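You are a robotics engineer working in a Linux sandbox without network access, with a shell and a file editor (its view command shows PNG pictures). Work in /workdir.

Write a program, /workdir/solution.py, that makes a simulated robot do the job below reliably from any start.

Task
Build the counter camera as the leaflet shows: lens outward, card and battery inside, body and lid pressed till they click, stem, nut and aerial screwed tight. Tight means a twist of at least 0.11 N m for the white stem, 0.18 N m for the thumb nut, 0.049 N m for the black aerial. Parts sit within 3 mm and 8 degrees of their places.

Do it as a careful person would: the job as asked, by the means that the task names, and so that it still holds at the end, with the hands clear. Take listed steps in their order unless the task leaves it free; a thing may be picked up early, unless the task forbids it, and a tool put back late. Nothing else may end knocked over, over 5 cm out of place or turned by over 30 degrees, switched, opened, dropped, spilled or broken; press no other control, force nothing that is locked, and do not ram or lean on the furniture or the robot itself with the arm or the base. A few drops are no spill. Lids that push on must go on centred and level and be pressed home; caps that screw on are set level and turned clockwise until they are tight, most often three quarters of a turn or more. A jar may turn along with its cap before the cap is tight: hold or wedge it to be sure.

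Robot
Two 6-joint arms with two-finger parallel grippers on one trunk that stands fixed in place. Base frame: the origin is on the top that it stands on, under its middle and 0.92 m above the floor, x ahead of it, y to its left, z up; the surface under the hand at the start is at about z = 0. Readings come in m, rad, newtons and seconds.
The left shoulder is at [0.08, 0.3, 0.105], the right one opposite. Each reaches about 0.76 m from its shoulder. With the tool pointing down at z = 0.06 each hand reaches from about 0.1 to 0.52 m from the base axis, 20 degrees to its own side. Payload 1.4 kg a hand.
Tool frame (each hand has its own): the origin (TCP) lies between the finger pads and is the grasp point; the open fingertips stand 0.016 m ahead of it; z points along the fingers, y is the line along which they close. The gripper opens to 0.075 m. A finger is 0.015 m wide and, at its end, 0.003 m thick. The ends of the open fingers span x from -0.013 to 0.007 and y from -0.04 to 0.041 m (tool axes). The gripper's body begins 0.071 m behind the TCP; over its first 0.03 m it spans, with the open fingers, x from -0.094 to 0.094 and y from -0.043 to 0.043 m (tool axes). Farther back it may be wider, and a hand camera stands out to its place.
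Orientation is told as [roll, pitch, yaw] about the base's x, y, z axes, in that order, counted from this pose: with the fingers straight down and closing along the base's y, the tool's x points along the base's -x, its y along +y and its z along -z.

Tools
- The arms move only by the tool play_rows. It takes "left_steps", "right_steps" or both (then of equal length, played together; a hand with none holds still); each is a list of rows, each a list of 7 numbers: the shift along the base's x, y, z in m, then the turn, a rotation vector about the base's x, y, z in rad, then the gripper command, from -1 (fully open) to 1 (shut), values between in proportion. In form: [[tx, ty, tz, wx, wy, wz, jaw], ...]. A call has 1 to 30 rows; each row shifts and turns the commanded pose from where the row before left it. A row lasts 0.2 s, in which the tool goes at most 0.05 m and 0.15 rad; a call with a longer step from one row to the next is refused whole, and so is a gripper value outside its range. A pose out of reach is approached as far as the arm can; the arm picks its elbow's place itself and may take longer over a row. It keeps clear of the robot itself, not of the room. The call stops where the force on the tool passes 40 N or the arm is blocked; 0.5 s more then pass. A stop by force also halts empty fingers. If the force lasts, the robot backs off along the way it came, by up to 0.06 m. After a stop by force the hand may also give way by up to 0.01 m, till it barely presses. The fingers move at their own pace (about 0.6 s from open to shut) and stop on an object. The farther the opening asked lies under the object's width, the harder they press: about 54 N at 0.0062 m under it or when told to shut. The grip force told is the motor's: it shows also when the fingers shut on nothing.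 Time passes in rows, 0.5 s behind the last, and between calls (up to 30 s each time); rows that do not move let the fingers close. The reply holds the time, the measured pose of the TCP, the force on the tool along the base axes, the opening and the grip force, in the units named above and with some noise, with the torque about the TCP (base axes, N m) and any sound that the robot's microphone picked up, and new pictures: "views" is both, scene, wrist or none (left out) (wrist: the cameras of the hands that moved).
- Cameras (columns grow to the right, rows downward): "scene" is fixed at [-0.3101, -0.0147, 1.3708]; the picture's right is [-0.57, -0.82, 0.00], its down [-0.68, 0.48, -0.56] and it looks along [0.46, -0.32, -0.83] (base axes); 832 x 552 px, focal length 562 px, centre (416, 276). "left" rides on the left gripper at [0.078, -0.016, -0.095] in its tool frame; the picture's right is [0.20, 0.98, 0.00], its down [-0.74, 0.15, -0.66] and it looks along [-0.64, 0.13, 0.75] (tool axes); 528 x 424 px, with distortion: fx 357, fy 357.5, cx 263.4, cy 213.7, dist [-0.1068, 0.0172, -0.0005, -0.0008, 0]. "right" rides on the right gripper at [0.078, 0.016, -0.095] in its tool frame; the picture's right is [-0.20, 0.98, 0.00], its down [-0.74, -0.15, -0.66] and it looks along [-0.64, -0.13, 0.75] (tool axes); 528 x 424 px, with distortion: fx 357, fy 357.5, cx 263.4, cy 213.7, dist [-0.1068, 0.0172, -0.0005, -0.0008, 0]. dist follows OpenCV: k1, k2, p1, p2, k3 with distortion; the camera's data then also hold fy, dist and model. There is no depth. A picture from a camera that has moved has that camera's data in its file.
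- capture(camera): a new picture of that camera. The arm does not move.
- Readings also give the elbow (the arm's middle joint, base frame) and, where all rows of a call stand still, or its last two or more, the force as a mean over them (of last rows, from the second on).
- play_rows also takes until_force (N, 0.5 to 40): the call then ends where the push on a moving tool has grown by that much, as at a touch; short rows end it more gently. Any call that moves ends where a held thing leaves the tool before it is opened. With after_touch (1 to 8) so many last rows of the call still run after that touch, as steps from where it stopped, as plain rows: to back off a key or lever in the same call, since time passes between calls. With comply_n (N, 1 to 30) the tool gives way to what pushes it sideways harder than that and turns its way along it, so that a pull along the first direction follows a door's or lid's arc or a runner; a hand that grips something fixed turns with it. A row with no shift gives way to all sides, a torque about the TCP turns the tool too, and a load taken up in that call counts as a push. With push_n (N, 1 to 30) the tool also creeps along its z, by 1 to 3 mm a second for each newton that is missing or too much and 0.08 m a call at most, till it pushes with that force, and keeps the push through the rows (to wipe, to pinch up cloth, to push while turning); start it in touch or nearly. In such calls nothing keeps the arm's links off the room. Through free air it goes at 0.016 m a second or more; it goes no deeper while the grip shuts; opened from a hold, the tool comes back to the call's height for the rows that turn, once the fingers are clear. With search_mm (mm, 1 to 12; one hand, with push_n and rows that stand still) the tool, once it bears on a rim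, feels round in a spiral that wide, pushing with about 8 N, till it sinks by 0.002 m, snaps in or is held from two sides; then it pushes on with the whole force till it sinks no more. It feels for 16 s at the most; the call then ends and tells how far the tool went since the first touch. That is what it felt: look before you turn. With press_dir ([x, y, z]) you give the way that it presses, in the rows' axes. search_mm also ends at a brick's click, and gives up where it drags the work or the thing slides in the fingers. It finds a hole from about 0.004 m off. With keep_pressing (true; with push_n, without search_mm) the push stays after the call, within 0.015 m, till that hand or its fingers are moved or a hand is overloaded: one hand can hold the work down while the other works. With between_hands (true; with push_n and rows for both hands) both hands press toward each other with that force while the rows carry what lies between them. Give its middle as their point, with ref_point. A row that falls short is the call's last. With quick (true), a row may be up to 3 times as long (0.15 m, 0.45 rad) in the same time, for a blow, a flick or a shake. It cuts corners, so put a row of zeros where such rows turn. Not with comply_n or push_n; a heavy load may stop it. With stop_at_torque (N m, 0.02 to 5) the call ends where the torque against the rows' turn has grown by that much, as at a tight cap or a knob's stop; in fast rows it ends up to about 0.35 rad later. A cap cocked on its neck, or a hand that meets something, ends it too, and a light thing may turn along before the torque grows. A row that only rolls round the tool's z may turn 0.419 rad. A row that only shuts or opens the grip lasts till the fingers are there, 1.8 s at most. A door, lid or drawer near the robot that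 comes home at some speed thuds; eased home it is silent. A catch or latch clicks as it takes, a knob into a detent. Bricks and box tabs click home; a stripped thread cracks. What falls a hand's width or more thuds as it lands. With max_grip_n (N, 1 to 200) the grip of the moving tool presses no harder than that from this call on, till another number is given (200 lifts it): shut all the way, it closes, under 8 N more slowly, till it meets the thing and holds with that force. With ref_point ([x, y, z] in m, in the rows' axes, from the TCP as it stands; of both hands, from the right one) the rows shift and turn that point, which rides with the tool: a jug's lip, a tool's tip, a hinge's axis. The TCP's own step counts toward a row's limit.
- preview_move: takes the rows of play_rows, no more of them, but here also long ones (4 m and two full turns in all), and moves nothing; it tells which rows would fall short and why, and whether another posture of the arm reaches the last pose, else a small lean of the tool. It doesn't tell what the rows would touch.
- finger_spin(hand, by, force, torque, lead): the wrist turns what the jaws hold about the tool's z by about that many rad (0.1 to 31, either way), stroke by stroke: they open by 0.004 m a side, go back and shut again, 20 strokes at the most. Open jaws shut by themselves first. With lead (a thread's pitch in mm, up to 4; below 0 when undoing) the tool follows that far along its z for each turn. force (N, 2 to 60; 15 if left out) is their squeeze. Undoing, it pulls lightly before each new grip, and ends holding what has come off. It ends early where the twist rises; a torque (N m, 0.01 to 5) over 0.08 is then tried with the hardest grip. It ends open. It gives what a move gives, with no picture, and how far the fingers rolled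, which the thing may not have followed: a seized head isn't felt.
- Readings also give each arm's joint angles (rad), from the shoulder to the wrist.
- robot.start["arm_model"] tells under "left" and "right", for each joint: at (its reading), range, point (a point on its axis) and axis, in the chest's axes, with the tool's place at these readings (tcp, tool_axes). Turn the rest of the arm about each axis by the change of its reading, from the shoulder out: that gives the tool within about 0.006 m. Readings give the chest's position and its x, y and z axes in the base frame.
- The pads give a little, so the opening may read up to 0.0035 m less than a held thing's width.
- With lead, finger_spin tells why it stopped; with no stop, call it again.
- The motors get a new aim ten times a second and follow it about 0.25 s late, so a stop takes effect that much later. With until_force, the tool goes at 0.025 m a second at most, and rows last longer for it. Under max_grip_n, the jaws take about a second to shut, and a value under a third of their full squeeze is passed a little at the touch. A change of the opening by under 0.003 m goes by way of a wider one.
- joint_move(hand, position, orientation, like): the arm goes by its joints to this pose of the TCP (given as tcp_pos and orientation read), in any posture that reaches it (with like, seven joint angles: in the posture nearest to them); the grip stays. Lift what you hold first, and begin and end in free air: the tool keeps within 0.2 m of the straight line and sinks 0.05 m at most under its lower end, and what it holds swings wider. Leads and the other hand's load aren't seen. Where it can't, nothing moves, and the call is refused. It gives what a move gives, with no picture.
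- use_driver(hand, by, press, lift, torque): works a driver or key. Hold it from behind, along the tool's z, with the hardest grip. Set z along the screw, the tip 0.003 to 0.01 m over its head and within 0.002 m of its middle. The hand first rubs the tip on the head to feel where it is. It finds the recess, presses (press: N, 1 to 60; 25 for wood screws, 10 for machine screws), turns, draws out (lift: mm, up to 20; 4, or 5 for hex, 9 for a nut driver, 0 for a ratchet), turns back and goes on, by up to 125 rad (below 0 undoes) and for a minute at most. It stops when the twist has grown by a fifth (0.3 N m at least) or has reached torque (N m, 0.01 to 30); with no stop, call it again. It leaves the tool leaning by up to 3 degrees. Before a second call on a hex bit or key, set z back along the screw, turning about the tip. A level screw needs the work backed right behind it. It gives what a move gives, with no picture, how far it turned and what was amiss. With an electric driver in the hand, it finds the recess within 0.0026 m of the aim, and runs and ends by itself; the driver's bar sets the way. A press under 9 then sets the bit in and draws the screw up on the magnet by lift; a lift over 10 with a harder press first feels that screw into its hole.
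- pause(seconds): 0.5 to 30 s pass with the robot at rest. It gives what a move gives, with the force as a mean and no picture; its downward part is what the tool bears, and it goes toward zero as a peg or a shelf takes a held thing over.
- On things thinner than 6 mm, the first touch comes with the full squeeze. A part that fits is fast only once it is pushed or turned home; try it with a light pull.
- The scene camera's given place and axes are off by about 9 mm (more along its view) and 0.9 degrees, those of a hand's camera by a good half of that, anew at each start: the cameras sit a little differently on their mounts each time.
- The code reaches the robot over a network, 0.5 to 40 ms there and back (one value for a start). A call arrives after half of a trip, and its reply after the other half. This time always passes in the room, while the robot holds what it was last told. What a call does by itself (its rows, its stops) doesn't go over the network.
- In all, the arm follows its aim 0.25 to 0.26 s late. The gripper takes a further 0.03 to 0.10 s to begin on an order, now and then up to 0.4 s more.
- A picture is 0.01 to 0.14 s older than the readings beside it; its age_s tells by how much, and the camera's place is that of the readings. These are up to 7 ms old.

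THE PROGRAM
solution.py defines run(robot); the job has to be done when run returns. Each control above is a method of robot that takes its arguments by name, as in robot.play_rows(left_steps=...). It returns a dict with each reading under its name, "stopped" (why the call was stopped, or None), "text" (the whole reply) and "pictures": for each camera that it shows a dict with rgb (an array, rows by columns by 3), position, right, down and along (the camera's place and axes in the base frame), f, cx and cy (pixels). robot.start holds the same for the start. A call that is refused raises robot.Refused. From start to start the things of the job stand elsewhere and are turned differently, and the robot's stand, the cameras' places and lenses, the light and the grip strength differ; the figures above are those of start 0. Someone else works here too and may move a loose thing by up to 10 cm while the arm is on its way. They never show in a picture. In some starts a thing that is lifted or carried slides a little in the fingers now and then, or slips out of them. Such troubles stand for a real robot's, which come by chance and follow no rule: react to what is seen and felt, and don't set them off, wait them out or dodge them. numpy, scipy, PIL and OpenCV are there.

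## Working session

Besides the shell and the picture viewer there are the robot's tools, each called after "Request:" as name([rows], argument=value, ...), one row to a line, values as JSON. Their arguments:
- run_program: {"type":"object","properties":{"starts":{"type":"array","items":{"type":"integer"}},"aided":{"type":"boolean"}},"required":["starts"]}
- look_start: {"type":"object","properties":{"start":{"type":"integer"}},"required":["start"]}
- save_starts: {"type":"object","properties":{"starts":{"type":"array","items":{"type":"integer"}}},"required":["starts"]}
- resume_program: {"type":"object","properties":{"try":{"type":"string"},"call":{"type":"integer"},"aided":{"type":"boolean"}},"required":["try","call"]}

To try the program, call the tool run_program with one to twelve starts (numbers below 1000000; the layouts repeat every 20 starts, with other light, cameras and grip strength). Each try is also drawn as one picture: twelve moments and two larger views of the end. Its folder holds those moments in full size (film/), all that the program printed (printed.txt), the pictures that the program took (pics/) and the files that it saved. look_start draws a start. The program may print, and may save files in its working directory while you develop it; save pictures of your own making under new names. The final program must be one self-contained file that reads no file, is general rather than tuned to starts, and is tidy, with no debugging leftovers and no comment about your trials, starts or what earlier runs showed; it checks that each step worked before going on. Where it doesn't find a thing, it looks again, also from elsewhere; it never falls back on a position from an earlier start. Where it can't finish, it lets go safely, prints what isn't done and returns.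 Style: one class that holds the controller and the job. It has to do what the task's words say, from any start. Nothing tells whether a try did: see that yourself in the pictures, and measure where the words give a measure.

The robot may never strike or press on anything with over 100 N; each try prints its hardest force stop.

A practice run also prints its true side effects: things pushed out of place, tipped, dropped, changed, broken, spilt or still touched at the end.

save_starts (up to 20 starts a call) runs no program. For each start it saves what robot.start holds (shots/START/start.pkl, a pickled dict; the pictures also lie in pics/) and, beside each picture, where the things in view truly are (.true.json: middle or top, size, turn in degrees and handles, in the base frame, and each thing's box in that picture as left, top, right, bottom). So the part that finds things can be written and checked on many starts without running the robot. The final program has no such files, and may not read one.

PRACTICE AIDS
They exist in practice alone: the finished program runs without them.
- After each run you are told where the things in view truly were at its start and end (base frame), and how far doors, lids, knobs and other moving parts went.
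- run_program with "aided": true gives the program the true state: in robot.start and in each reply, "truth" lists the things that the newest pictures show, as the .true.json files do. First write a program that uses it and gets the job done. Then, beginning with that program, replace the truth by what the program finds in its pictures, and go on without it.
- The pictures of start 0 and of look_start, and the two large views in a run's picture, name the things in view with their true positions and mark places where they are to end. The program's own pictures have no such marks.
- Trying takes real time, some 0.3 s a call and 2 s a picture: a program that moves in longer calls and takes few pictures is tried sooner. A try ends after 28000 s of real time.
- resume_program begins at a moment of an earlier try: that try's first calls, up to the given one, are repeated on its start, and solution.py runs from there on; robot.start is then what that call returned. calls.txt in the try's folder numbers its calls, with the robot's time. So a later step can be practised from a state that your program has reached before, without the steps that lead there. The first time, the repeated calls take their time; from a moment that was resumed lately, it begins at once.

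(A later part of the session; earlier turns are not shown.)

View /workdir/v/m.png

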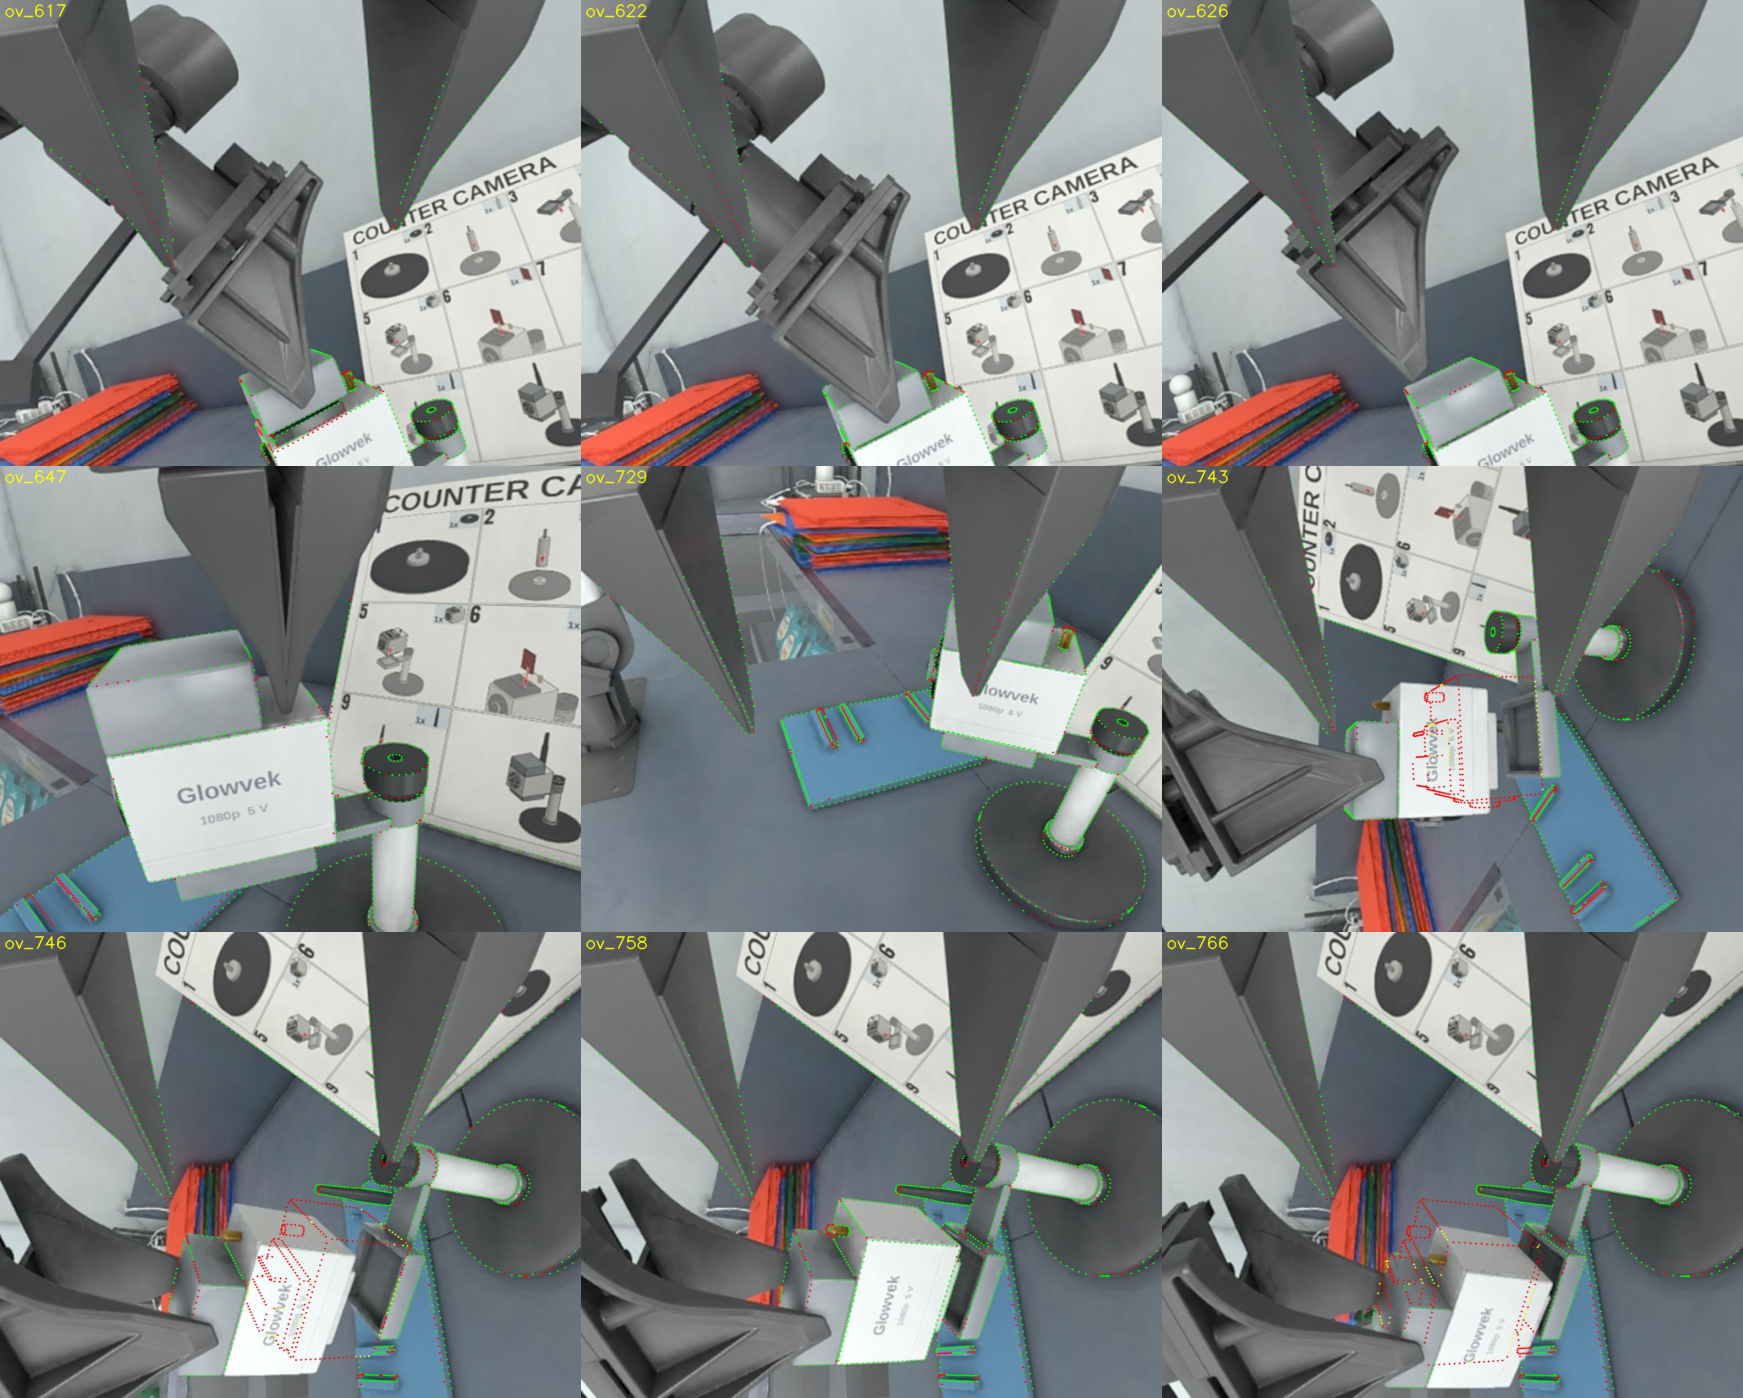

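```bash
cd /workdir; cat runs/*/log.txt | grep -o "heard: .*" | sed 's/ *|.*//' | sort | uniq -c | sort -rn | head -20; cat src/b_belief.py
```

```text
    141 heard: snap
     75 heard: pop
     26 heard: thud
      4 heard: snap, pop
      3 heard: thud, thud


# ---------------------------------------------------------------- the controller and the job

# Standard deviations of a pose: x, y, z in mm, then the turns about them in mrad.
ON_COUNTER = (15, 15, .3, 2, 2, 100)
IN_HAND = (.8, .3, .8, 15, 40, 40)
SHAPE_ERROR = (.2, .2, .2, 4, 4, 4)
# How many times less exact than that some shapes are.
ROUGH = {'board': 6, 'leaflet': 15}
# Joint errors in mrad: fixed offsets, give under gravity (per N m), and what changes with posture.
JOINT_OFFSET = (10, 12, 12, 35, 35, 35)
JOINT_GIVE = ((.8, 1, 4, 8), (1, 1.5, 3, 6))
JOINT_WOBBLE = np.array([2.4, 1.5, 1.8, 2.5, 2.5, 2.5])
# How hard the joints pull toward their command, in N m per rad.
STIFFNESS = np.array([80, 80, 80, 10, 10, 10])

COUNTER = np.stack(np.meshgrid(np.arange(.07, .6, .02), np.arange(-.32, .5, .02), [0]), -1).reshape(-1, 3)
# The places among which the leaflet is sought: behind the parts, facing the robot.
LEAFLET_PLACES = np.array([pose((x, y, 0), yaw * DEG * Z) for x in np.arange(.46, .7, .012)
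                           for y in np.arange(-.2, .2, .015) for yaw in range(-102, -77, 4)])
# What share of a thing's outline has to fit for it to be recognised.
RECOGNISED = .7
# What share of the outline fits in a clear case, where that is less than three quarters.
CLEAR = {'nut': .65, 'board': .6, 'foot': .7, 'arm': .72}
ROUND = ('foot', 'stem', 'nut', 'aerial')
# What share of a thing has to show for it to be recognised, where that is less than usual.
LEAST_SHOWN = {'board': .55, 'card': .35}
# In how many turns a thing looks much the same at first sight.
LOOK_ALIKES = {'board': 2, 'block': 2, 'body': 8, 'lid': 4, 'arm': 2, 'battery': 4, 'card': 4}
# Things of one colour, of which one may be taken for the other.
RIVALS = {'arm': 'lid', 'lid': 'arm'}

HOVER, GAPE = 15 * MM, 5 * MM
PAD, TIP = np.array([[1, 0, 11], [6, 0, 16]]) * MM
PITCHES = np.array([-30, -15, 0, 10, 20, 30, 40, 50, 60, 70]) * DEG
# How far a held part may sink in the fingers without touching anything on its way.
SAG = 20 * MM
ALL_ROUND = [(yaw, None) for yaw in range(0, 360, 15)]
# For each part: where the pads take it (mm), the yaws of the tool with the width between the pads,
# its width if it is round, and the squeeze in N.
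GRIPS = {
    'stem': Record(at=(0, 0, 60), ways=ALL_ROUND, width=22, squeeze=30),
    'arm': Record(at=(0, 44.3, 11), ways=[(side + yaw, None) for side in (90, 270) for yaw in (-30, -15, 0, 15, 30)],
                  width=26, squeeze=40),
    'nut': Record(at=(0, 0, 10), ways=ALL_ROUND, width=29, squeeze=30),
    'body': Record(at=(0, 2.7, 42), ways=[(90, 56), (270, 56)], squeeze=45),
    'card': Record(at=(0, 0, 28), ways=[(0, 2), (180, 2), (90, 24), (270, 24)], squeeze=20),
    'battery': Record(at=(0, 0, 52), ways=[(0, 18), (180, 18), (90, 34), (270, 34)], squeeze=30),
    'lid': Record(at=(0, 0, 13), ways=[(0, 50), (180, 50), (90, 56), (270, 56)], squeeze=40),
    'aerial': Record(at=(0, 0, 36), ways=ALL_ROUND, width=13.4, squeeze=20),
}
# Grips that serve only to carry a part to where it can be taken better.
SPARE_GRIPS = {
    'arm': [Record(at=(0, y, 8), ways=[(90, 48.8), (270, 48.8)]) for y in (-15, -42)],
    'lid': [*(Record(at=(x, 0, 16), ways=GRIPS['lid'].ways[:2]) for x in (-15, 15)),
            *(Record(at=(0, y, 16), ways=GRIPS['lid'].ways[2:]) for y in (-12, 12))],
}
# The heights at which the pads take a fallen part; the lower ones leave room for the other hand.
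FALLEN_GRIPS = {'stem': (15, 30, 60), 'nut': (9,), 'body': (20, 32), 'card': (7, 11, 24), 'battery': (10, 22, 45),
                'aerial': (8, 14, 34, 55)}
# From how far the other hand comes in to take a part over.
STANDOFF = 60 * MM
# For each part, in the leaflet's order: what it goes on and where it sits there (mm); how much higher it is as it
# hovers, as it enters, once it is surely in and as it is let go; by how many degrees it can turn and be the same.
SEATS = {
    'stem': Record(on='foot', at=(0, 0, 22.2), hover=27, entry=12, inside=8, drop=4, period=15),
    'arm': Record(on='stem', at=(0, -44.3, 75), hover=40, entry=26, inside=23, drop=0, period=360),
    'nut': Record(on='stem', at=(0, 0, 89), hover=27, entry=12, inside=8, drop=4, period=15),
    'body': Record(on='arm', at=(0, -32.35, 5.8), hover=24, entry=8, inside=5, drop=0, period=360),
    'card': Record(on='body', at=(0, 5.7, 47), hover=35, entry=20, inside=17, drop=1.5, period=180),
    'battery': Record(on='body', at=(0, -16.2, 22.5), hover=59.5, entry=44.5, inside=41.5, drop=2, period=180),
    'lid': Record(on='body', at=(0, -8.25, 61), hover=28, entry=6, inside=4, drop=2, period=180),
    'aerial': Record(on='body', at=(0, 29.5, 61), hover=27, entry=11.5, inside=6.5, drop=4, period=15),
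}
# For each screwed part: the twist that ends a stroke, well over what counts as tight, and the squeeze at which
# the pads slip a little above that.
THREADS = {
    'stem': Record(twist=.18, squeeze=18),
    'nut': Record(twist=.27, squeeze=22),
    'aerial': Record(twist=.1, squeeze=14),
}
# For each part with a latch: the spots at which the fingertips press it, and the forces in N, step by step.
LATCHES = {
    'body': Record(spots=[(-21, 25, 61), (21, 25, 61)], forces=(3, 6, 9)),
    'lid': Record(spots=[(0, 0, 23)], forces=(4, 8, 12, 15, 18, 20)),
}
SEATING_FORCES = (4, 8, 12, 15)


def require(condition, complaint):
    """Breaks off a step that did not work."""
    if not condition:
        raise RuntimeError(complaint)


def noise(deviation, about=np.eye(4)):
    """The covariance of independent errors; those of a pose may be told in another frame that rides with it."""
    result = np.diag(np.square(np.multiply(deviation, MM)))
    return adjoint(about) @ result @ adjoint(about).T if len(result) == 6 else result


def awkwardness(pitches):
    """How much a tool's lean hinders it; one that leans far, or away from its camera, is a last resort."""
    return np.abs(pitches) + (np.abs(pitches - 20 * DEG) > 25 * DEG)


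def grip_table(tables, pitches):
    """Tool poses in a part's frame for each grip at each pitch, with their widths, yaws and pitches."""
    ways = np.array([(*table.at, width or table.width, yaw * DEG, pitch, number)
                     for number, table in enumerate(tables) for pitch in pitches for yaw, width in table.ways])
    yaws, pitches, numbers = ways[:, 4:].T
    return Record(tools=pose(ways[:, :3] * MM) @ pointing(yaws, pitches) @ pose(-PAD), widths=ways[:, 3] * MM,
                  yaws=yaws, pitches=pitches, spare=numbers > 0)


@functools.lru_cache(maxsize=None)
def grips(name):
    """All ways to hold an upright part, with their drawbacks."""
    ways = grip_table([GRIPS[name], *SPARE_GRIPS.get(name, [])], PITCHES)
    cramped = np.array([distances(SHAPES[name], np.eye(4), place(tool, fingers(round(width + GAPE, 3)).skin)).min() < 0
                        for tool, width in zip(ways.tools, ways.widths)])
    ways.costs = .4 * awkwardness(ways.pitches) + .5 * (ways.widths > 5 * ways.widths.min()) + .4 * cramped
    return ways


@functools.lru_cache(maxsize=None)
def fallen_grips(name):
    """Ways to hold a part from every side."""
    tables = [Record(**{**vars(GRIPS[name]), 'at': (*GRIPS[name].at[:2], z)}) for z in FALLEN_GRIPS.get(name, [])]
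    return grip_table(tables or SPARE_GRIPS[name], np.arange(24) * 15 * DEG)


def clearing(name):
    """How far open fingers have to rise from their grip on a part to be well clear of it."""
    return SHAPES[name].corners[:, 2].max() - GRIPS[name].at[2] * MM + 1.3 * HOVER


def pointing(yaws, pitches):
    """Orientations of a tool that points down, leaning toward its camera by the pitches."""
    return yawed(yaws) @ pose(turn=np.outer(-pitches, Y)) @ FINGERS_DOWN


class CameraBuilder:
    """Looks at the parts, plans for both arms and puts the camera together."""

    def __init__(self, robot):
        self.robot, self.reply = robot, robot.start
        self.value, self.slot, self.parent, self.cov = {}, {}, {}, np.zeros((0, 0))
        self.arms = {hand: self.new_arm(hand) for hand in SIDE}
        self.known, self.trust, self.mounted = [], dict.fromkeys(SHAPES, 0), ['foot']
        self.zones = [(zone, np.eye(4)) for zone in KEEP_OUT + UNEXPLORED]
        self.latches, self.bearings, self.done, self.fallen, self.leeway = 0, [], [], set(), 0
        self.votes, self.doubted = np.zeros(len(LEAFLET_PLACES)), {name: [] for name in SHAPES}
        self.random = np.random.default_rng(0)
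        self.lens = picture(robot.start['pictures']['left'])
        for name in SHAPES:
            self.add_block(name, np.eye(4), ON_COUNTER)

    # ------------------------------------------------------------ arms

    def new_arm(self, hand):
        start = self.robot.start
        model, chest = start['arm_model'][hand], np.array(start['chest position'])
        points, axes = np.array(model['point'])[JOINTS] + chest, unit(np.array(model['axis'])[JOINTS])
        screws = np.zeros((6, 4, 4))
        for screw, point, axis in zip(screws, points, axes):
            screw[:3] = np.c_[skew(axis), np.cross(point, axis)]
        tool = from_axes(model['tool_axes'], model['tcp'] + chest)
        wrist = place(tool, np.array([[-44, 0, -166]]) * MM)[0]
        ridge = unit(np.cross(points[3] - points[2], axes[2]))
        ridge *= np.sign(ridge[2]) * 45 * MM
        balls = [(1, p, 45) for p in np.linspace(points[1], points[2], 6)[3:]]
        balls += [(2, p, 42) for p in np.linspace(points[2] + ridge, points[3], 7)]
        balls += [(3, points[4] + 15 * MM * unit(points[4] - wrist), 40), (3, (points[3] + points[4]) / 2, 40)]
        balls += [(5, p, r / MM) for p, r in zip(place(tool, GRIPPER[:, :3] * (1, SIDE[hand], 1)), GRIPPER[:, 3])]
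        masses = [(points[1] + points[2]) / 2, (points[2] + points[3]) / 2, (points[3] + points[4]) / 2,
                  points[5], tool[:3, 3] - .1 * tool[:3, 2]]
        view = start['pictures'][hand]
        camera = from_axes([view['right'], view['down'], view['along']], view['position'])
        self.add_block((hand, 'base'), pose(points[0]), (6, 6, 6, 12, 15, 8))
        self.add_block((hand, 'joints'), np.r_[np.zeros(6), JOINT_GIVE[0], np.zeros(6)] * MM,
                       np.r_[JOINT_OFFSET, JOINT_GIVE[1], JOINT_WOBBLE])
        self.add_block((hand, 'camera'), inv(self.read_pose(hand)) @ camera, (4.5, 4.5, 4.5, 10, 10, 10))
        self.parent[hand, 'camera'] = hand
        home = np.array(model['at'])[JOINTS]
        return Record(home=home, limits=np.array(model['range'])[JOINTS].T, points=points, axes=axes,
                      screws=screws, tool=tool, masses=np.array(masses), q=home, way=np.zeros(6),
                      links=[link for link, _, _ in balls], centres=np.array([p for _, p, _ in balls]),
                      radii=np.array([r for _, _, r in balls]) * MM, aim=self.read_pose(hand),
                      trim=np.zeros(6), tied=False, counter_tints=[], jaw=OPEN, width=start[hand + '_width'],
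                      holds=None, lay=np.eye(4), claim=np.zeros((0, 6)), refused=np.zeros((0, 6)))

    def read_pose(self, hand):
        turn = Rotation.from_euler('xyz', self.reply[hand + '_orientation']).as_rotvec()
        return pose(self.reply[hand + '_tcp_pos'], turn) @ FINGERS_DOWN

    def chain(self, hand, q):
        """The links' motions from the home posture, and the joints' screw axes, for an ideal arm."""
        arm = self.arms[hand]
        angle = (q - arm.home)[..., None, None]
        links = np.eye(4) + np.sin(angle) * arm.screws + (1 - np.cos(angle)) * (arm.screws @ arm.screws)
        for k in range(1, 6):
            links[..., k, :, :] = links[..., k - 1, :, :] @ links[..., k, :, :]
        axes = (links[..., :3, :3] @ arm.axes[..., None])[..., 0]
        points = place(links, arm.points[:, None])[..., 0, :]
        return Record(links=links, axes=axes, points=points, tool=links[..., 5, :, :] @ arm.tool)

    def ideal_joints(self, hand, targets, q, rounds=20):
        """Joint angles near q that bring an ideal arm to the targets, and whether they do."""
        low, high = self.arms[hand].limits
        q = np.broadcast_to(q, targets.shape[:-2] + (6,))
        for _ in range(rounds):
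            now = self.chain(hand, q)
            turn = rotvec(targets[..., :3, :3] @ np.swapaxes(now.tool[..., :3, :3], -1, -2))
            error = np.concatenate([targets[..., :3, 3] - now.tool[..., :3, 3], .2 * turn], -1)
            if np.abs(error).max() < 1e-6:
                break
            rates = np.concatenate([np.cross(now.axes, now.tool[..., None, :3, 3] - now.points), .2 * now.axes], -1)
            step = solve(rates @ np.swapaxes(rates, -1, -2) + 2e-5 * np.eye(6), rates @ error[..., None])[..., 0]
            q = (q + step / np.maximum(np.abs(step).max(-1, keepdims=True) / .5, 1)).clip(low - .15, high + .15)
        return q, np.abs(error).max(-1) < 2e-4

    def joint_error(self, hand, q):
        """How far the joints truly are from their readings, and how that hangs on the belief."""
        arm, now = self.arms[hand], self.chain(hand, q)
        centres = place(now.links[..., 1:, :, :], arm.masses[:, None])[..., 0, :]
        basis = np.zeros(np.shape(q) + (16,))
        basis[..., :6] = basis[..., 10:] = np.eye(6)
        weights = 9.81 * np.array([1.5, 1., .47, .4, .7])
        for k in range(1, 5):
            lever = centres[..., k - 1:, :] - now.points[..., k:k + 1, :]
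            basis[..., k, 5 + k] = -np.cross(now.axes[..., k:k + 1, :], lever)[..., 2] @ weights[k - 1:]
        return basis @ self.value[hand, 'joints'] - (2.2 * MM * arm.way[0], 0, 0, 0, 0, 0), basis

    def base_error(self, hand):
        return self.value[hand, 'base'] @ pose(-self.arms[hand].points[0])

    def posture(self, hand, q):
        """Where the tool and the balls that cover the arm truly are at the readings q."""
        arm, base = self.arms[hand], self.base_error(hand)
        now = self.chain(hand, q + self.joint_error(hand, q)[0])
        balls = place(base @ now.links[..., arm.links, :, :], arm.centres[:, None])[..., 0, :]
        return base @ now.tool, balls

    def joints_for(self, hand, targets, near=None):
        """The readings at which the tool truly is at the targets, and their room to the limits."""
        arm = self.arms[hand]
        if near is None:
            near = np.tile(arm.home, targets.shape[:-2] + (1,))
            out = targets[..., :3, 3] - .166 * targets[..., :3, 2] - .044 * targets[..., :3, 0] - arm.points[0]
            near[..., 0] = arm.axes[0, 2] * np.arctan2(out[..., 1], out[..., 0])
        q, reached = self.ideal_joints(hand, inv(self.base_error(hand)) @ targets, near)
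        q = q - self.joint_error(hand, q - self.joint_error(hand, q)[0])[0]
        return q, np.where(reached, np.minimum(q - arm.limits[0], arm.limits[1] - q).min(-1), -1)

    def take_readings(self, reply):
        self.reply = reply
        for hand, arm in self.arms.items():
            told = np.array(reply[hand + '_joint angles'])[JOINTS]
            q = self.ideal_joints(hand, self.read_pose(hand), told)[0]
            moved = q - arm.q
            arm.way = (arm.way + moved / 4e-3).clip(-1, 1)
            arm.q, arm.width = q, reply[hand + '_width']
            kept = np.exp(-np.minimum(norm(moved) / .6 + (norm(moved) > MM) * np.array([.4, .05, .05, .1, .1, .1]), 5))
            wobble = np.arange(self.slot[hand, 'joints'].stop - 6, self.slot[hand, 'joints'].stop)
            self.value[hand, 'joints'][10:] *= kept
            self.cov[wobble] *= kept[:, None]
            self.cov[:, wobble] *= kept
            self.cov[wobble, wobble] += (1 - kept ** 2) * (JOINT_WOBBLE * MM) ** 2

    # ------------------------------------------------------------ belief

    def add_block(self, name, value, deviation):
        size = len(self.cov)
        self.value[name], self.parent[name] = value, None
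        self.slot[name] = slice(size, size + len(deviation))
        self.cov = np.pad(self.cov, (0, len(deviation)))
        self.loosen(name, deviation)

    def doubts(self, name, deviation, about=np.eye(4)):
        """Errors of one block as a covariance of the whole belief; those of a pose are kept in its parent's axes."""
        cov, value = np.zeros_like(self.cov), self.value[name]
        cov[self.slot[name], self.slot[name]] = noise(deviation, value @ about if value.ndim == 2 else None)
        return cov

    def loosen(self, name, deviation, about=np.eye(4)):
        self.cov += self.doubts(name, deviation, about)

    def jostle(self):
        """Allows for the little that the work on it may have shifted the camera."""
        self.loosen('foot', (1, 1, 0, 0, 0, 0))
        if 'arm' in self.mounted:
            self.loosen('arm', (0, 0, 0, 0, 0, 20), BOSS)

    def believe(self, name, parent, relative, deviation, about=np.eye(4)):
        """Forgets what was known of a thing and takes it to be at a pose in its parent's frame."""
        self.parent[name], self.value[name] = parent, relative
        self.cov[self.slot[name]] = self.cov[:, self.slot[name]] = 0
        self.loosen(name, deviation, about)
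        if name not in self.known:
            self.known.append(name)

    def locate(self, name):
        """A frame's pose, and how its twist in base axes hangs on the errors of the belief."""
        rates = np.zeros((6, len(self.cov)))
        if name is None:
            return np.eye(4), rates
        if name in SIDE:
            q, base = self.arms[name].q, self.base_error(name)
            error, basis = self.joint_error(name, q)
            now = self.chain(name, q + error)
            screws = np.c_[np.cross(now.points, now.axes), now.axes].T
            rates[:, self.slot[name, 'base']] = np.eye(6)
            rates[:, self.slot[name, 'joints']] = adjoint(base) @ screws @ basis
            return base @ now.tool, rates
        origin, rates = self.locate(self.parent[name])
        rates[:, self.slot[name]] += adjoint(origin)
        return origin @ self.value[name], rates

    def root(self, name):
        """The thing that stands on the counter and carries this one."""
        return self.root(self.parent[name]) if self.parent.get(name) in SHAPES else name

    def where(self, name):
        return self.locate(name)[0]

    def relation(self, name, viewer):
        """A frame's pose in another, and how its twist in its own axes hangs on the errors."""
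        (frame, rates), (origin, origin_rates) = self.locate(name), self.locate(viewer)
        return inv(origin) @ frame, adjoint(inv(frame)) @ (rates - origin_rates)

    def hand_over(self, name, parent):
        """Lets a thing ride with another frame from now on, without changing what is known of it."""
        relative, rates = self.relation(name, parent)
        change = np.eye(len(self.cov))
        change[self.slot[name]] = adjoint(relative) @ rates
        self.cov = change @ self.cov @ change.T
        self.parent[name], self.value[name] = parent, relative

    def correct(self, name, viewer, frame, information, pull=np.zeros(6)):
        """Takes in a measurement of a frame's pose in another, given in information form."""
        before, step = dict(self.value), np.zeros(len(self.cov))
        for _ in range(2):
            expected, rates = self.relation(name, viewer)
            gain = self.cov @ rates.T @ inv(np.eye(6) + information @ rates @ self.cov @ rates.T)
            step = gain @ (pull + information @ (rates @ step - gap(frame, expected)))
            for key, value in before.items():
                part = step[self.slot[key]]
                self.value[key] = value + part if value.ndim == 1 else nudged(value, adjoint(inv(value)) @ part)
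        self.cov = self.cov - gain @ information @ rates @ self.cov
        self.cov = (self.cov + self.cov.T) / 2

    # ------------------------------------------------------------ seeing

    def form(self, name):
        if name in SIDE:
            return fingers(round(self.arms[name].width, 4))
        return (FALLEN_SHAPES if name in self.fallen else SHAPES)[name]

    def screens(self, hand):
        """All that may hide something from a hand's camera, in that camera's frame."""
        back = inv(self.where((hand, 'camera')))
        planes = {name: moved_planes(self.form(name).planes, back @ self.where(name), grow * MM)
                  for name, grow in [(hand, .7), (OTHER[hand], 1.5)] + [(name, -.4) for name in self.known]}
        other = self.arms[OTHER[hand]]
        return planes, np.c_[place(back, self.posture(OTHER[hand], other.q)[1]), other.radii]

    @staticmethod
    def screen_for(name, screens):
        return Record(planes=np.vstack([p for key, p in screens[0].items() if key != name]), balls=screens[1])

    def slack(self, name):
        """How far a thing and its carriers may have shifted unseen: in the fingers, on a seat or on the counter."""
        if self.parent[name] in SIDE:
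            return self.doubts(name, (3.5, .6, 5, 30, 140, 140), inv(self.value[name]) @ pose(PAD))
        if name in self.fallen:
            return self.doubts(name, (6, 6, 3, 120, 120, 120), level_axes(name, self.value[name]))
        if self.parent[name] is None:
            tilt = (2, 80, 80) if name == 'arm' else (.3, 2, 2)
            return self.doubts(name, (6, 6, *tilt, 120 * (name not in ROUND)))
        if name == 'arm':
            own = self.doubts(name, (0, 0, 0, 0, 0, 100) if 'nut' in self.done else (.3, .3, 2, 60, 40, 150), BOSS)
        else:
            fast = name in self.done and (name in THREADS or name in LATCHES and not self.unlatched())
            own = self.doubts(name, (.3, .3, 4, 15, 15, 10)) * (not fast)
        return own + .3 * self.slack(self.parent[name])

    def fit(self, name, hand, pic, screens, slack=0., guess=None):
        """Fits a thing to a picture, starting from the belief or from a guess at its pose, and judges the fit."""
        form = self.form(name)
        expected, rates = self.relation(None if guess else name, (hand, 'camera'))
        if guess:
            expected, rates = expected @ guess.frame, adjoint(inv(guess.frame)) @ rates
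        spread = rates @ (self.cov + slack) @ rates.T + (guess.spread if guess else 0)
        fit = align(pic, form, expected, spread, self.screen_for(name, screens))
        if fit is not None:
            depth = np.r_[(inv(expected)[:3, 3] - form.middle) * .45 * MM / form.girth, 0, 0, 0]
            fit.error = ROUGH.get(name, 1) ** 2 * noise(SHAPE_ERROR, pose(form.middle)) + np.outer(depth, depth)
            shift = gap(expected, fit.frame)
            fit.surprise = shift @ solve(spread + fit.error, shift)
            fit.good = fit.quality > .52 + 3 / fit.count and fit.surprise < 25 + 200 * max(fit.quality - .65, 0)
            fit.clear = fit.good and fit.quality > CLEAR.get(name, .75) and fit.surprise < 16
            fit.wide = spread[:3, :3].trace() > (3 * MM) ** 2
        return fit

    def absorb(self, name, hand, fit):
        """Corrects the belief by a fit, trusting it no further than the shapes are exact and the outline fits."""
        error = fit.error * (1 + 25 * max(CLEAR.get(name, .75) - fit.quality, 0)) ** 2
        damping = inv(np.eye(6) + fit.information @ error)
        self.correct(name, (hand, 'camera'), fit.frame, damping @ fit.information, damping @ fit.pull)

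    def refit(self, name, hand, pic, screens, anchored):
        """Fits a thing that is not quite where it was expected: it may have shifted, or the camera may be off."""
        best, widening = self.fit(name, hand, pic, screens), 0
        if best is None or best.clear or best.count < 20 or name in (*SIDE, 'leaflet'):
            return best
        slack = self.slack(name)
        if not anchored and self.parent[name] != hand:
            slack = slack + self.doubts((hand, 'joints'), np.r_[np.zeros(10), 4 * JOINT_WOBBLE])
        count, needed = best.count, max(best.quality + (.06 if best.surprise < 16 else -.03), CLEAR.get(name, .75) - .1)
        for scale in (1, 3) if self.parent[name] in SIDE or not anchored else (1,):
            fit = self.fit(name, hand, pic, screens, scale ** 2 * slack)
            if fit is not None and fit.good and fit.quality > max(needed, .6 + 4 / fit.count) and fit.count > .7 * count:
                best, widening, needed = fit, scale ** 2 * slack, fit.quality + .06
        self.cov += widening
        return best

    def study(self, hand, pic):
        """Fits the fingers and every known thing to a picture, the clear cases first; returns the fits by name."""
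        arm, fits, screens = self.arms[hand], {}, self.screens(hand)
        distance = {name: norm(self.relation(name, (hand, 'camera'))[0][:3, 3]) for name in self.known}
        names = sorted((name for name in self.known if distance[name] < .5),
                       key=lambda name: (self.trust[name] < 2, -np.sqrt(len(SHAPES[name].edges)) / distance[name]))
        queue = [hand] * (arm.width > 20 * MM and not arm.holds) + names + [OTHER[hand]] * (arm.holds in self.fallen)
        anchored = False
        for name in queue:
            first = name not in fits
            fit = self.fit(name, hand, pic, screens) if first else self.refit(name, hand, pic, screens, anchored)
            if fit is None:
                continue
            fits[name] = fit
            if first and not fit.clear:
                queue.append(name)
            elif fit.good:
                self.absorb(name, hand, fit)
                anchored |= fit.count > 60 and name not in (hand, arm.holds, *ROUGH)
                screens = self.screens(hand) if fit.wide else screens
        self.balance(hand, pic, screens)
        self.review(hand, pic, fits, screens)
        return fits
```

```bash
cd /workdir; cat src/b_find.py
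```

```text
    # ------------------------------------------------------------ finding

    def is_lost(self, name):
        return self.trust.get(self.root(name), 1) <= 0

    def distrust(self, name, complaint):
        """Breaks off a step, and sees to it that a thing is looked for again before the next try."""
        name = self.root(name)
        self.trust[name] = min(self.trust[name], 1)
        if name in SEATS and name in self.known:
            middle = middle_of(name, self.where(name))
            self.doubted[name].append(middle)
            if self.is_phantom(name, middle):
                self.forget(name)
        raise RuntimeError(complaint)

    def is_phantom(self, name, middles):
        """At which places a thing has time and again not been met, so that something there only looks like it."""
        return (norm(middles[..., None, :] - np.reshape(self.doubted[name], (-1, 3)), axis=-1) < 40 * MM).sum(-1) > 2

    def forget(self, name):
        self.known.remove(name)
        self.trust[name] = 0

    def balance(self, hand, pic, screens):
        """Tells a picture's tints against those of the bare counter."""
        bare = self.unhidden(pic, place(inv(self.where((hand, 'camera'))), COUNTER), screens)
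        samples = self.arms[hand].counter_tints
        if len(bare) > 25:
            samples.append(np.median(sample(pic.tints, project(pic, bare)), axis=0))
        pic.tints -= np.median(samples[-1 if len(bare) > 80 else -5:] or pic.tints.reshape(-1, 3), axis=0)

    def unhidden(self, pic, points, screens, name=None):
        points, screen = points[in_view(pic, points)], self.screen_for(name, screens)
        return points[~behind_solids(points, screen.planes).any(1) & ~behind_balls(points, screen.balls)]

    def colour_check(self, name, pic, frame, screens):
        """What share of a thing would show at a pose in camera axes, and how much of that has its colour."""
        points = self.unhidden(pic, place(frame, SHAPES[name].inner), screens, name)
        match = likeness(name, sample(pic.tints, project(pic, points))).mean() if len(points) else 0
        return len(points) / len(SHAPES[name].inner), match

    def review(self, hand, pic, fits, screens):
        """Raises the trust in the places of things that a picture bears out, and lowers it for those it belies."""
        for name in self.known:
            if self.parent[name] is not None or name == 'leaflet':
                continue
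            needed = .55 if self.trust[name] >= 2 else RECOGNISED
            if any(fits[rider].good and fits[rider].quality > needed for rider in self.riders(name) if rider in fits):
                self.trust[name] = min(max(self.trust[name], 0) + 1, 4)
            elif name in fits:
                shown, match = self.colour_check(name, pic, self.relation(name, (hand, 'camera'))[0], screens)
                if shown > .4 and (self.trust[name] < 2 or fits[name].quality < .45):
                    self.trust[name] -= 4 if match < .12 else 1

    def settled(self, name):
        """The things whose places stand firm while this one is searched for."""
        return [other for other in self.known if other not in (name, RIVALS.get(name)) and not self.is_lost(other)]

    def explained(self, name, hand, pic):
        """The pixels that show the fingers or a settled thing."""
        back = inv(self.where((hand, 'camera')))
        mask = silhouette(pic, self.form(hand), back @ self.where(hand))
        mask[int(.87 * len(mask)):] = True
        for other in self.settled(name):
            covered = silhouette(pic, SHAPES[other], back @ self.where(other))
            mask[covered] |= likeness(other, pic.tints[covered]) > .3
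        return mask

    def may_stand(self, name, frames):
        """Which poses of a thing lie on a free part of the counter."""
        middles = middle_of(name, frames)
        free = (np.abs(middles[..., 1]) < .55) & (middles[..., 0] > .03) & (middles[..., 0] < .6)
        free &= ~self.is_phantom(name, middles)
        for other in self.settled(name):
            if other != 'board' and (name, other) != ('card', 'block') and name not in self.fallen:
                free &= distances(SHAPES[other], self.where(other), middles) > 0
        return free

    def evidence(self, name, pic, explained):
        """For each pixel, how much it speaks for a thing: a patch of its colour, not much larger than it is."""
        match = likeness(name, pic.tints) * ~explained
        size = int(SHAPES[name].radius * pic.focal[0] / (150 * MM))
        match = cv2.morphologyEx(match, cv2.MORPH_CLOSE, np.ones((min(size // 5 + 1, 31),) * 2))
        around = cv2.blur(match, (2 * size, 2 * size), borderType=cv2.BORDER_CONSTANT) * (size < 200)
        return np.where(explained, np.maximum(match - .3, 0), match - .3 - .8 * around)

    def guesses(self, name, hand, pic, evidence, rest):
        """A few poses on the counter at which a thing that rests in a certain way would cover a patch of its colour."""
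        form, camera, draw = SHAPES[name], self.where((hand, 'camera')), self.random
        pixels = np.argwhere(evidence > .1)[:, ::-1]
        if len(pixels) < 30:
            return []

        def score(frames):
            points = place(inv(camera) @ frames, form.inner).reshape(-1, len(form.inner), 3)
            values = sample(evidence, project(pic, points))[..., 0] * in_view(pic, points)
            return np.where(self.may_stand(name, frames), values.mean(1).reshape(frames.shape[:-2]), -1)

        count = 4000
        frames = yawed(draw.uniform(0, 2 * np.pi, count)) @ rest
        anchors = place(frames, draw.choice(form.inner, (count, 1)))[:, 0]
        sight = rays(pic, draw.choice(pixels, count)) @ camera[:3, :3].T
        lengths = (anchors[:, 2] - camera[2, 3]) / np.minimum(sight[:, 2], -1e-6)
        frames[:, :3, 3] += camera[:3, 3] + sight * lengths[:, None] - anchors
        frames = frames[(lengths > .08) & (lengths < .45) & self.may_stand(name, frames)][:1500]
        if not len(frames):
            return []
        frames, seeds = frames[np.argsort(-score(frames))], []
        while len(frames) and len(seeds) < 8:
            seeds.append(frames[0])
            middles = middle_of(name, frames)
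            frames = frames[norm(middles - middles[0], axis=1) > .6 * form.girth]
        seeds = np.array(seeds)
        for scale in form.girth * np.array([.2, .15, .1, .06, .04, .02]):
            dx, dy, dz = draw.normal(size=(3, len(seeds), 40, 1)) * scale * (np.arange(40) > 0)[:, None]
            middles = place(seeds, form.middle[None])
            trials = pose(middles + dx * X + dy * Y, 1.5 * dz / form.radius * Z) @ pose(-middles) @ seeds[:, None]
            seeds = trials[np.arange(len(seeds)), score(trials).argmax(1)]
        scores, kept = score(seeds), []
        for k in np.argsort(-scores):
            if scores[k] > .04 and all(norm(gap(seeds[k], other)[:3]) > .4 * form.girth for other in kept):
                kept.append(seeds[k])
        return kept[:3]

    def rests(self, name):
        """The ways in which a thing may rest on the counter."""
        turns = TUMBLES[name] if name in self.fallen else []
        return [np.eye(4)] + [grounded(name, pose(turn=turn * DEG)) for turn in turns]

    def supposition(self, name, hand, pic, guess):
        """A guess at a pose with its deviations, allowing for a part that stands on the board or leans on something."""
        form, eye, middle = SHAPES[name], self.where((hand, 'camera')), middle_of(name, guess)
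        around = middle * (1, 1, 0) + yawed(spaced(0, 2 * np.pi, 24))[:, :3, 0] * (.7 * form.girth + 6 * MM)
        blue = likeness('board', sample(pic.tints, project(pic, place(inv(eye), around)))).mean()
        deviation, rise = np.r_[(2 + 40 * form.radius,) * 2, .3, 2, 2, 150 * (name not in ROUND)], 0
        if name in self.fallen:
            deviation, rise = np.array([6, 6, 4, 160, 160, 200.]), 2 * MM
        elif name in SEATS and name != 'body' and blue > .1:
            rise = 8 * MM - min(guess[2, 3], 8 * MM)
            deviation[2:5] = 4, *[150 if middle[2] + rise < 15 * MM else 20] * 2
        sight = eye[:3, 3] - middle
        return pose(sight * rise / sight[2]) @ guess, deviation

    def suppose(self, name, hand, pic, screens, guess):
        """Fits a thing to a picture in each of the turns in which it looks like a guess; returns the credible fits."""
        guess, deviation = self.supposition(name, hand, pic, guess)
        middle, fits = middle_of(name, guess), []
        for turn in np.linspace(0, 2 * np.pi, max(LOOK_ALIKES.get(name, 1), 4 * (name in self.fallen)), endpoint=False):
            frame = pose(middle, turn * Z) @ pose(-middle) @ guess
            about = level_axes(name, frame)
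            fit = self.fit(name, hand, pic, screens, guess=Record(frame=frame, spread=noise(deviation, about)))
            if fit is not None:
                fit.shown, match = self.colour_check(name, pic, fit.frame, screens)
                fit.merit = fit.quality - 5 / fit.count - .005 * fit.surprise
                fit.supposed, fit.deviation, fit.about = frame, np.r_[40, 40, deviation[2:] * (1, 1, 1, 2)], about
                if match > .25 and fit.good:
                    fits.append(fit)
        return fits

    def support(self, name, pic, screens, fit):
        """How much of a picture speaks for a fit of a fallen part: its outline, and the mark that tells its ends apart."""
        contrast = 0
        if name in MARKS:
            spots, lightness = MARKS[name]
            face = inv(fit.frame)[1, 3]
            spots = spots * (1, np.sign(face), 1)
            ends = [self.unhidden(pic, place(fit.frame, points), screens, name)
                    for points in (spots, spots * (1, 1, -1) + 2 * SHAPES[name].middle)]
            if min(map(len, ends)) > 3 and abs(face) > .3 * norm(fit.frame[:3, 3]):
                marked, plain = (sample(pic.tints, project(pic, points))[:, 0].mean() for points in ends)
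                contrast = np.clip(lightness * (marked - plain), -.5, .5)
        return fit.count * (fit.quality - .5 - .005 * fit.surprise) * (1 + contrast)

    def bed(self, name):
        """Takes a fallen part to lie flat on the counter, as far as it nearly seems to."""
        frame = self.where(name)
        up = frame[2, :3]
        flat = pose(turn=frame[:3, :3] @ np.cross(unit(up * (np.abs(up) > .2)), up)) @ frame
        flat = pose(middle_of(name, frame) * (1, 1, 0)) @ grounded(name, flat)
        if middle_of(name, frame)[2] < middle_of(name, flat)[2] + 5 * MM:
            rows = adjoint(inv(level_axes(name, flat)))[2:5] / np.array([[.7], [25], [25]]) / MM
            self.correct(name, None, flat, rows.T @ rows)

    def poll_leaflet(self, hand, pic):
        """Lets a picture's white pixels vote on the place of the leaflet, of which a picture never shows all."""
        white = cv2.morphologyEx(likeness('leaflet', pic.tints), cv2.MORPH_CLOSE, np.ones((21, 21)))[::14, ::14]
        voting = ~self.explained('leaflet', hand, pic)[::14, ::14]
        cameras = (inv(LEAFLET_PLACES @ SHEET) @ self.where((hand, 'camera'))).astype(np.float32)
        sight = cameras[:, :3, :3] @ rays(pic, 14 * np.argwhere(voting)[:, ::-1]).T.astype(np.float32)
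        lengths = -cameras[:, 2, 3:] / np.minimum(sight[:, 2], -1e-6)
        across, up = (np.abs(cameras[:, k, 3:] + lengths * sight[:, k]) for k in (0, 1))
        self.votes += ((lengths > 0) & (across < 210 * MM) & (up < 148.5 * MM)) @ (white[voting] - .3)
        if np.ptp(LEAFLET_PLACES[self.votes > self.votes.max() - 8, :2, 3], axis=0).max() < 32 * MM:
            self.believe('leaflet', None, LEAFLET_PLACES[self.votes.argmax()], (12, 12, .3, 2, 2, 50))
            self.trust['leaflet'] = 4

    def adopt(self, name, hand, fit):
        """Takes a fit to show where a thing stands; a round foot is taken to have kept its turn."""
        turn = heading(inv(fit.supposed) @ self.where(name)) if name == 'foot' else 0
        self.believe(name, None, fit.supposed, fit.deviation, fit.about)
        self.absorb(name, hand, fit)
        self.turn_frame(name, turn)
        self.trust[name] = 1

    def search_bearing(self, hand, pic):
        """Searches a picture for the way in which the arm points from the stem, with all that it carries."""
        name, before, merits = 'body' if 'body' in self.mounted else 'arm', self.value['arm'], {0: RECOGNISED - .05}
        swing = (0, 0, 0, 0, 0, 130)
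        for turn in np.arange(1, 24) * 15 * DEG:
            self.value['arm'] = yawed(turn) @ before
            fit = self.fit(name, hand, pic, self.screens(hand), self.doubts('arm', swing, BOSS))
            if fit is not None and fit.good:
                merits[turn] = fit.quality - 5 / fit.count - .005 * fit.surprise
        turn = max(merits, key=merits.get)
        self.value['arm'] = yawed(turn) @ before
        if turn:
            self.loosen('arm', swing, BOSS)
            self.study(hand, pic)

    def gives_way(self, old, new, fits, merit):
        """Whether a new fit ousts what was believed at its place; a lid fits a piece of the arm, but not the reverse."""
        rival = RECOGNISED if (old, new) == ('lid', 'arm') else fits[old].quality if old in fits else np.inf
        return self.parent[old] is None and (self.is_lost(old) or merit > rival)

    def candidates(self, name, hand, pic, screens):
        """The credible fits of a thing to a picture: anywhere if it is lost or has fallen, else at its place."""
        guesses = [self.where(name)]
        if self.is_lost(name) or name in self.fallen:
            evidence = self.evidence(name, pic, self.explained(name, hand, pic))
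            guesses = [guess for rest in self.rests(name) for guess in self.guesses(name, hand, pic, evidence, rest)]
        return [fit for guess in guesses for fit in self.suppose(name, hand, pic, screens, guess)]

    def search_for(self, name, hand, pic, fits):
        """Takes a thing to be where it fits a picture best, unless a better belief stands against that."""
        planes, balls = self.screens(hand)
        screens = {key: planes[key] for key in self.settled(name) + list(SIDE)}, balls
        found = [fit for fit in self.candidates(name, hand, pic, screens) if fit.merit > RECOGNISED - .05 and fit.shown > .3]
        support = functools.partial(self.support, name, pic, screens)
        best = max(found, key=support if name in self.fallen else lambda fit: fit.merit, default=None)
        if best is None or best.shown < LEAST_SHOWN.get(name, .75):
            return
        points = place(self.where((hand, 'camera')) @ best.frame, SHAPES[name].inner)
        ousted = [other for other in (name, RIVALS.get(name))
                  if other in self.known and distances(SHAPES[other], self.where(other), points).min() < 0]
        if name in self.fallen and not self.is_lost(name):
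            if name in ousted and name in fits and support(best) > 1.2 * support(fits[name]) + 2:
                self.adopt(name, hand, best)
        elif all(self.gives_way(other, name, fits, best.merit) for other in ousted):
            for other in ousted:
                self.forget(other)
            self.adopt(name, hand, best)

    def search(self, hand, pic, fits):
        """Searches a picture for the things whose places are not known, or whose turn it does not bear out."""
        swinging = [fits[name] for name in self.riders('arm') if name in fits and name in self.mounted]
        if swinging and not any(fit.good for fit in swinging) and not self.is_lost('foot'):
            self.search_bearing(hand, pic)
        if 'leaflet' not in self.known:
            self.poll_leaflet(hand, pic)
        for name in list(COLOURS)[1:]:
            askew = name in LOOK_ALIKES and name in fits and fits[name].quality < .8 and fits[name].count > 50
            if self.parent[name] is None and (self.is_lost(name) or askew or name in self.fallen):
                self.search_for(name, hand, pic, fits)
```

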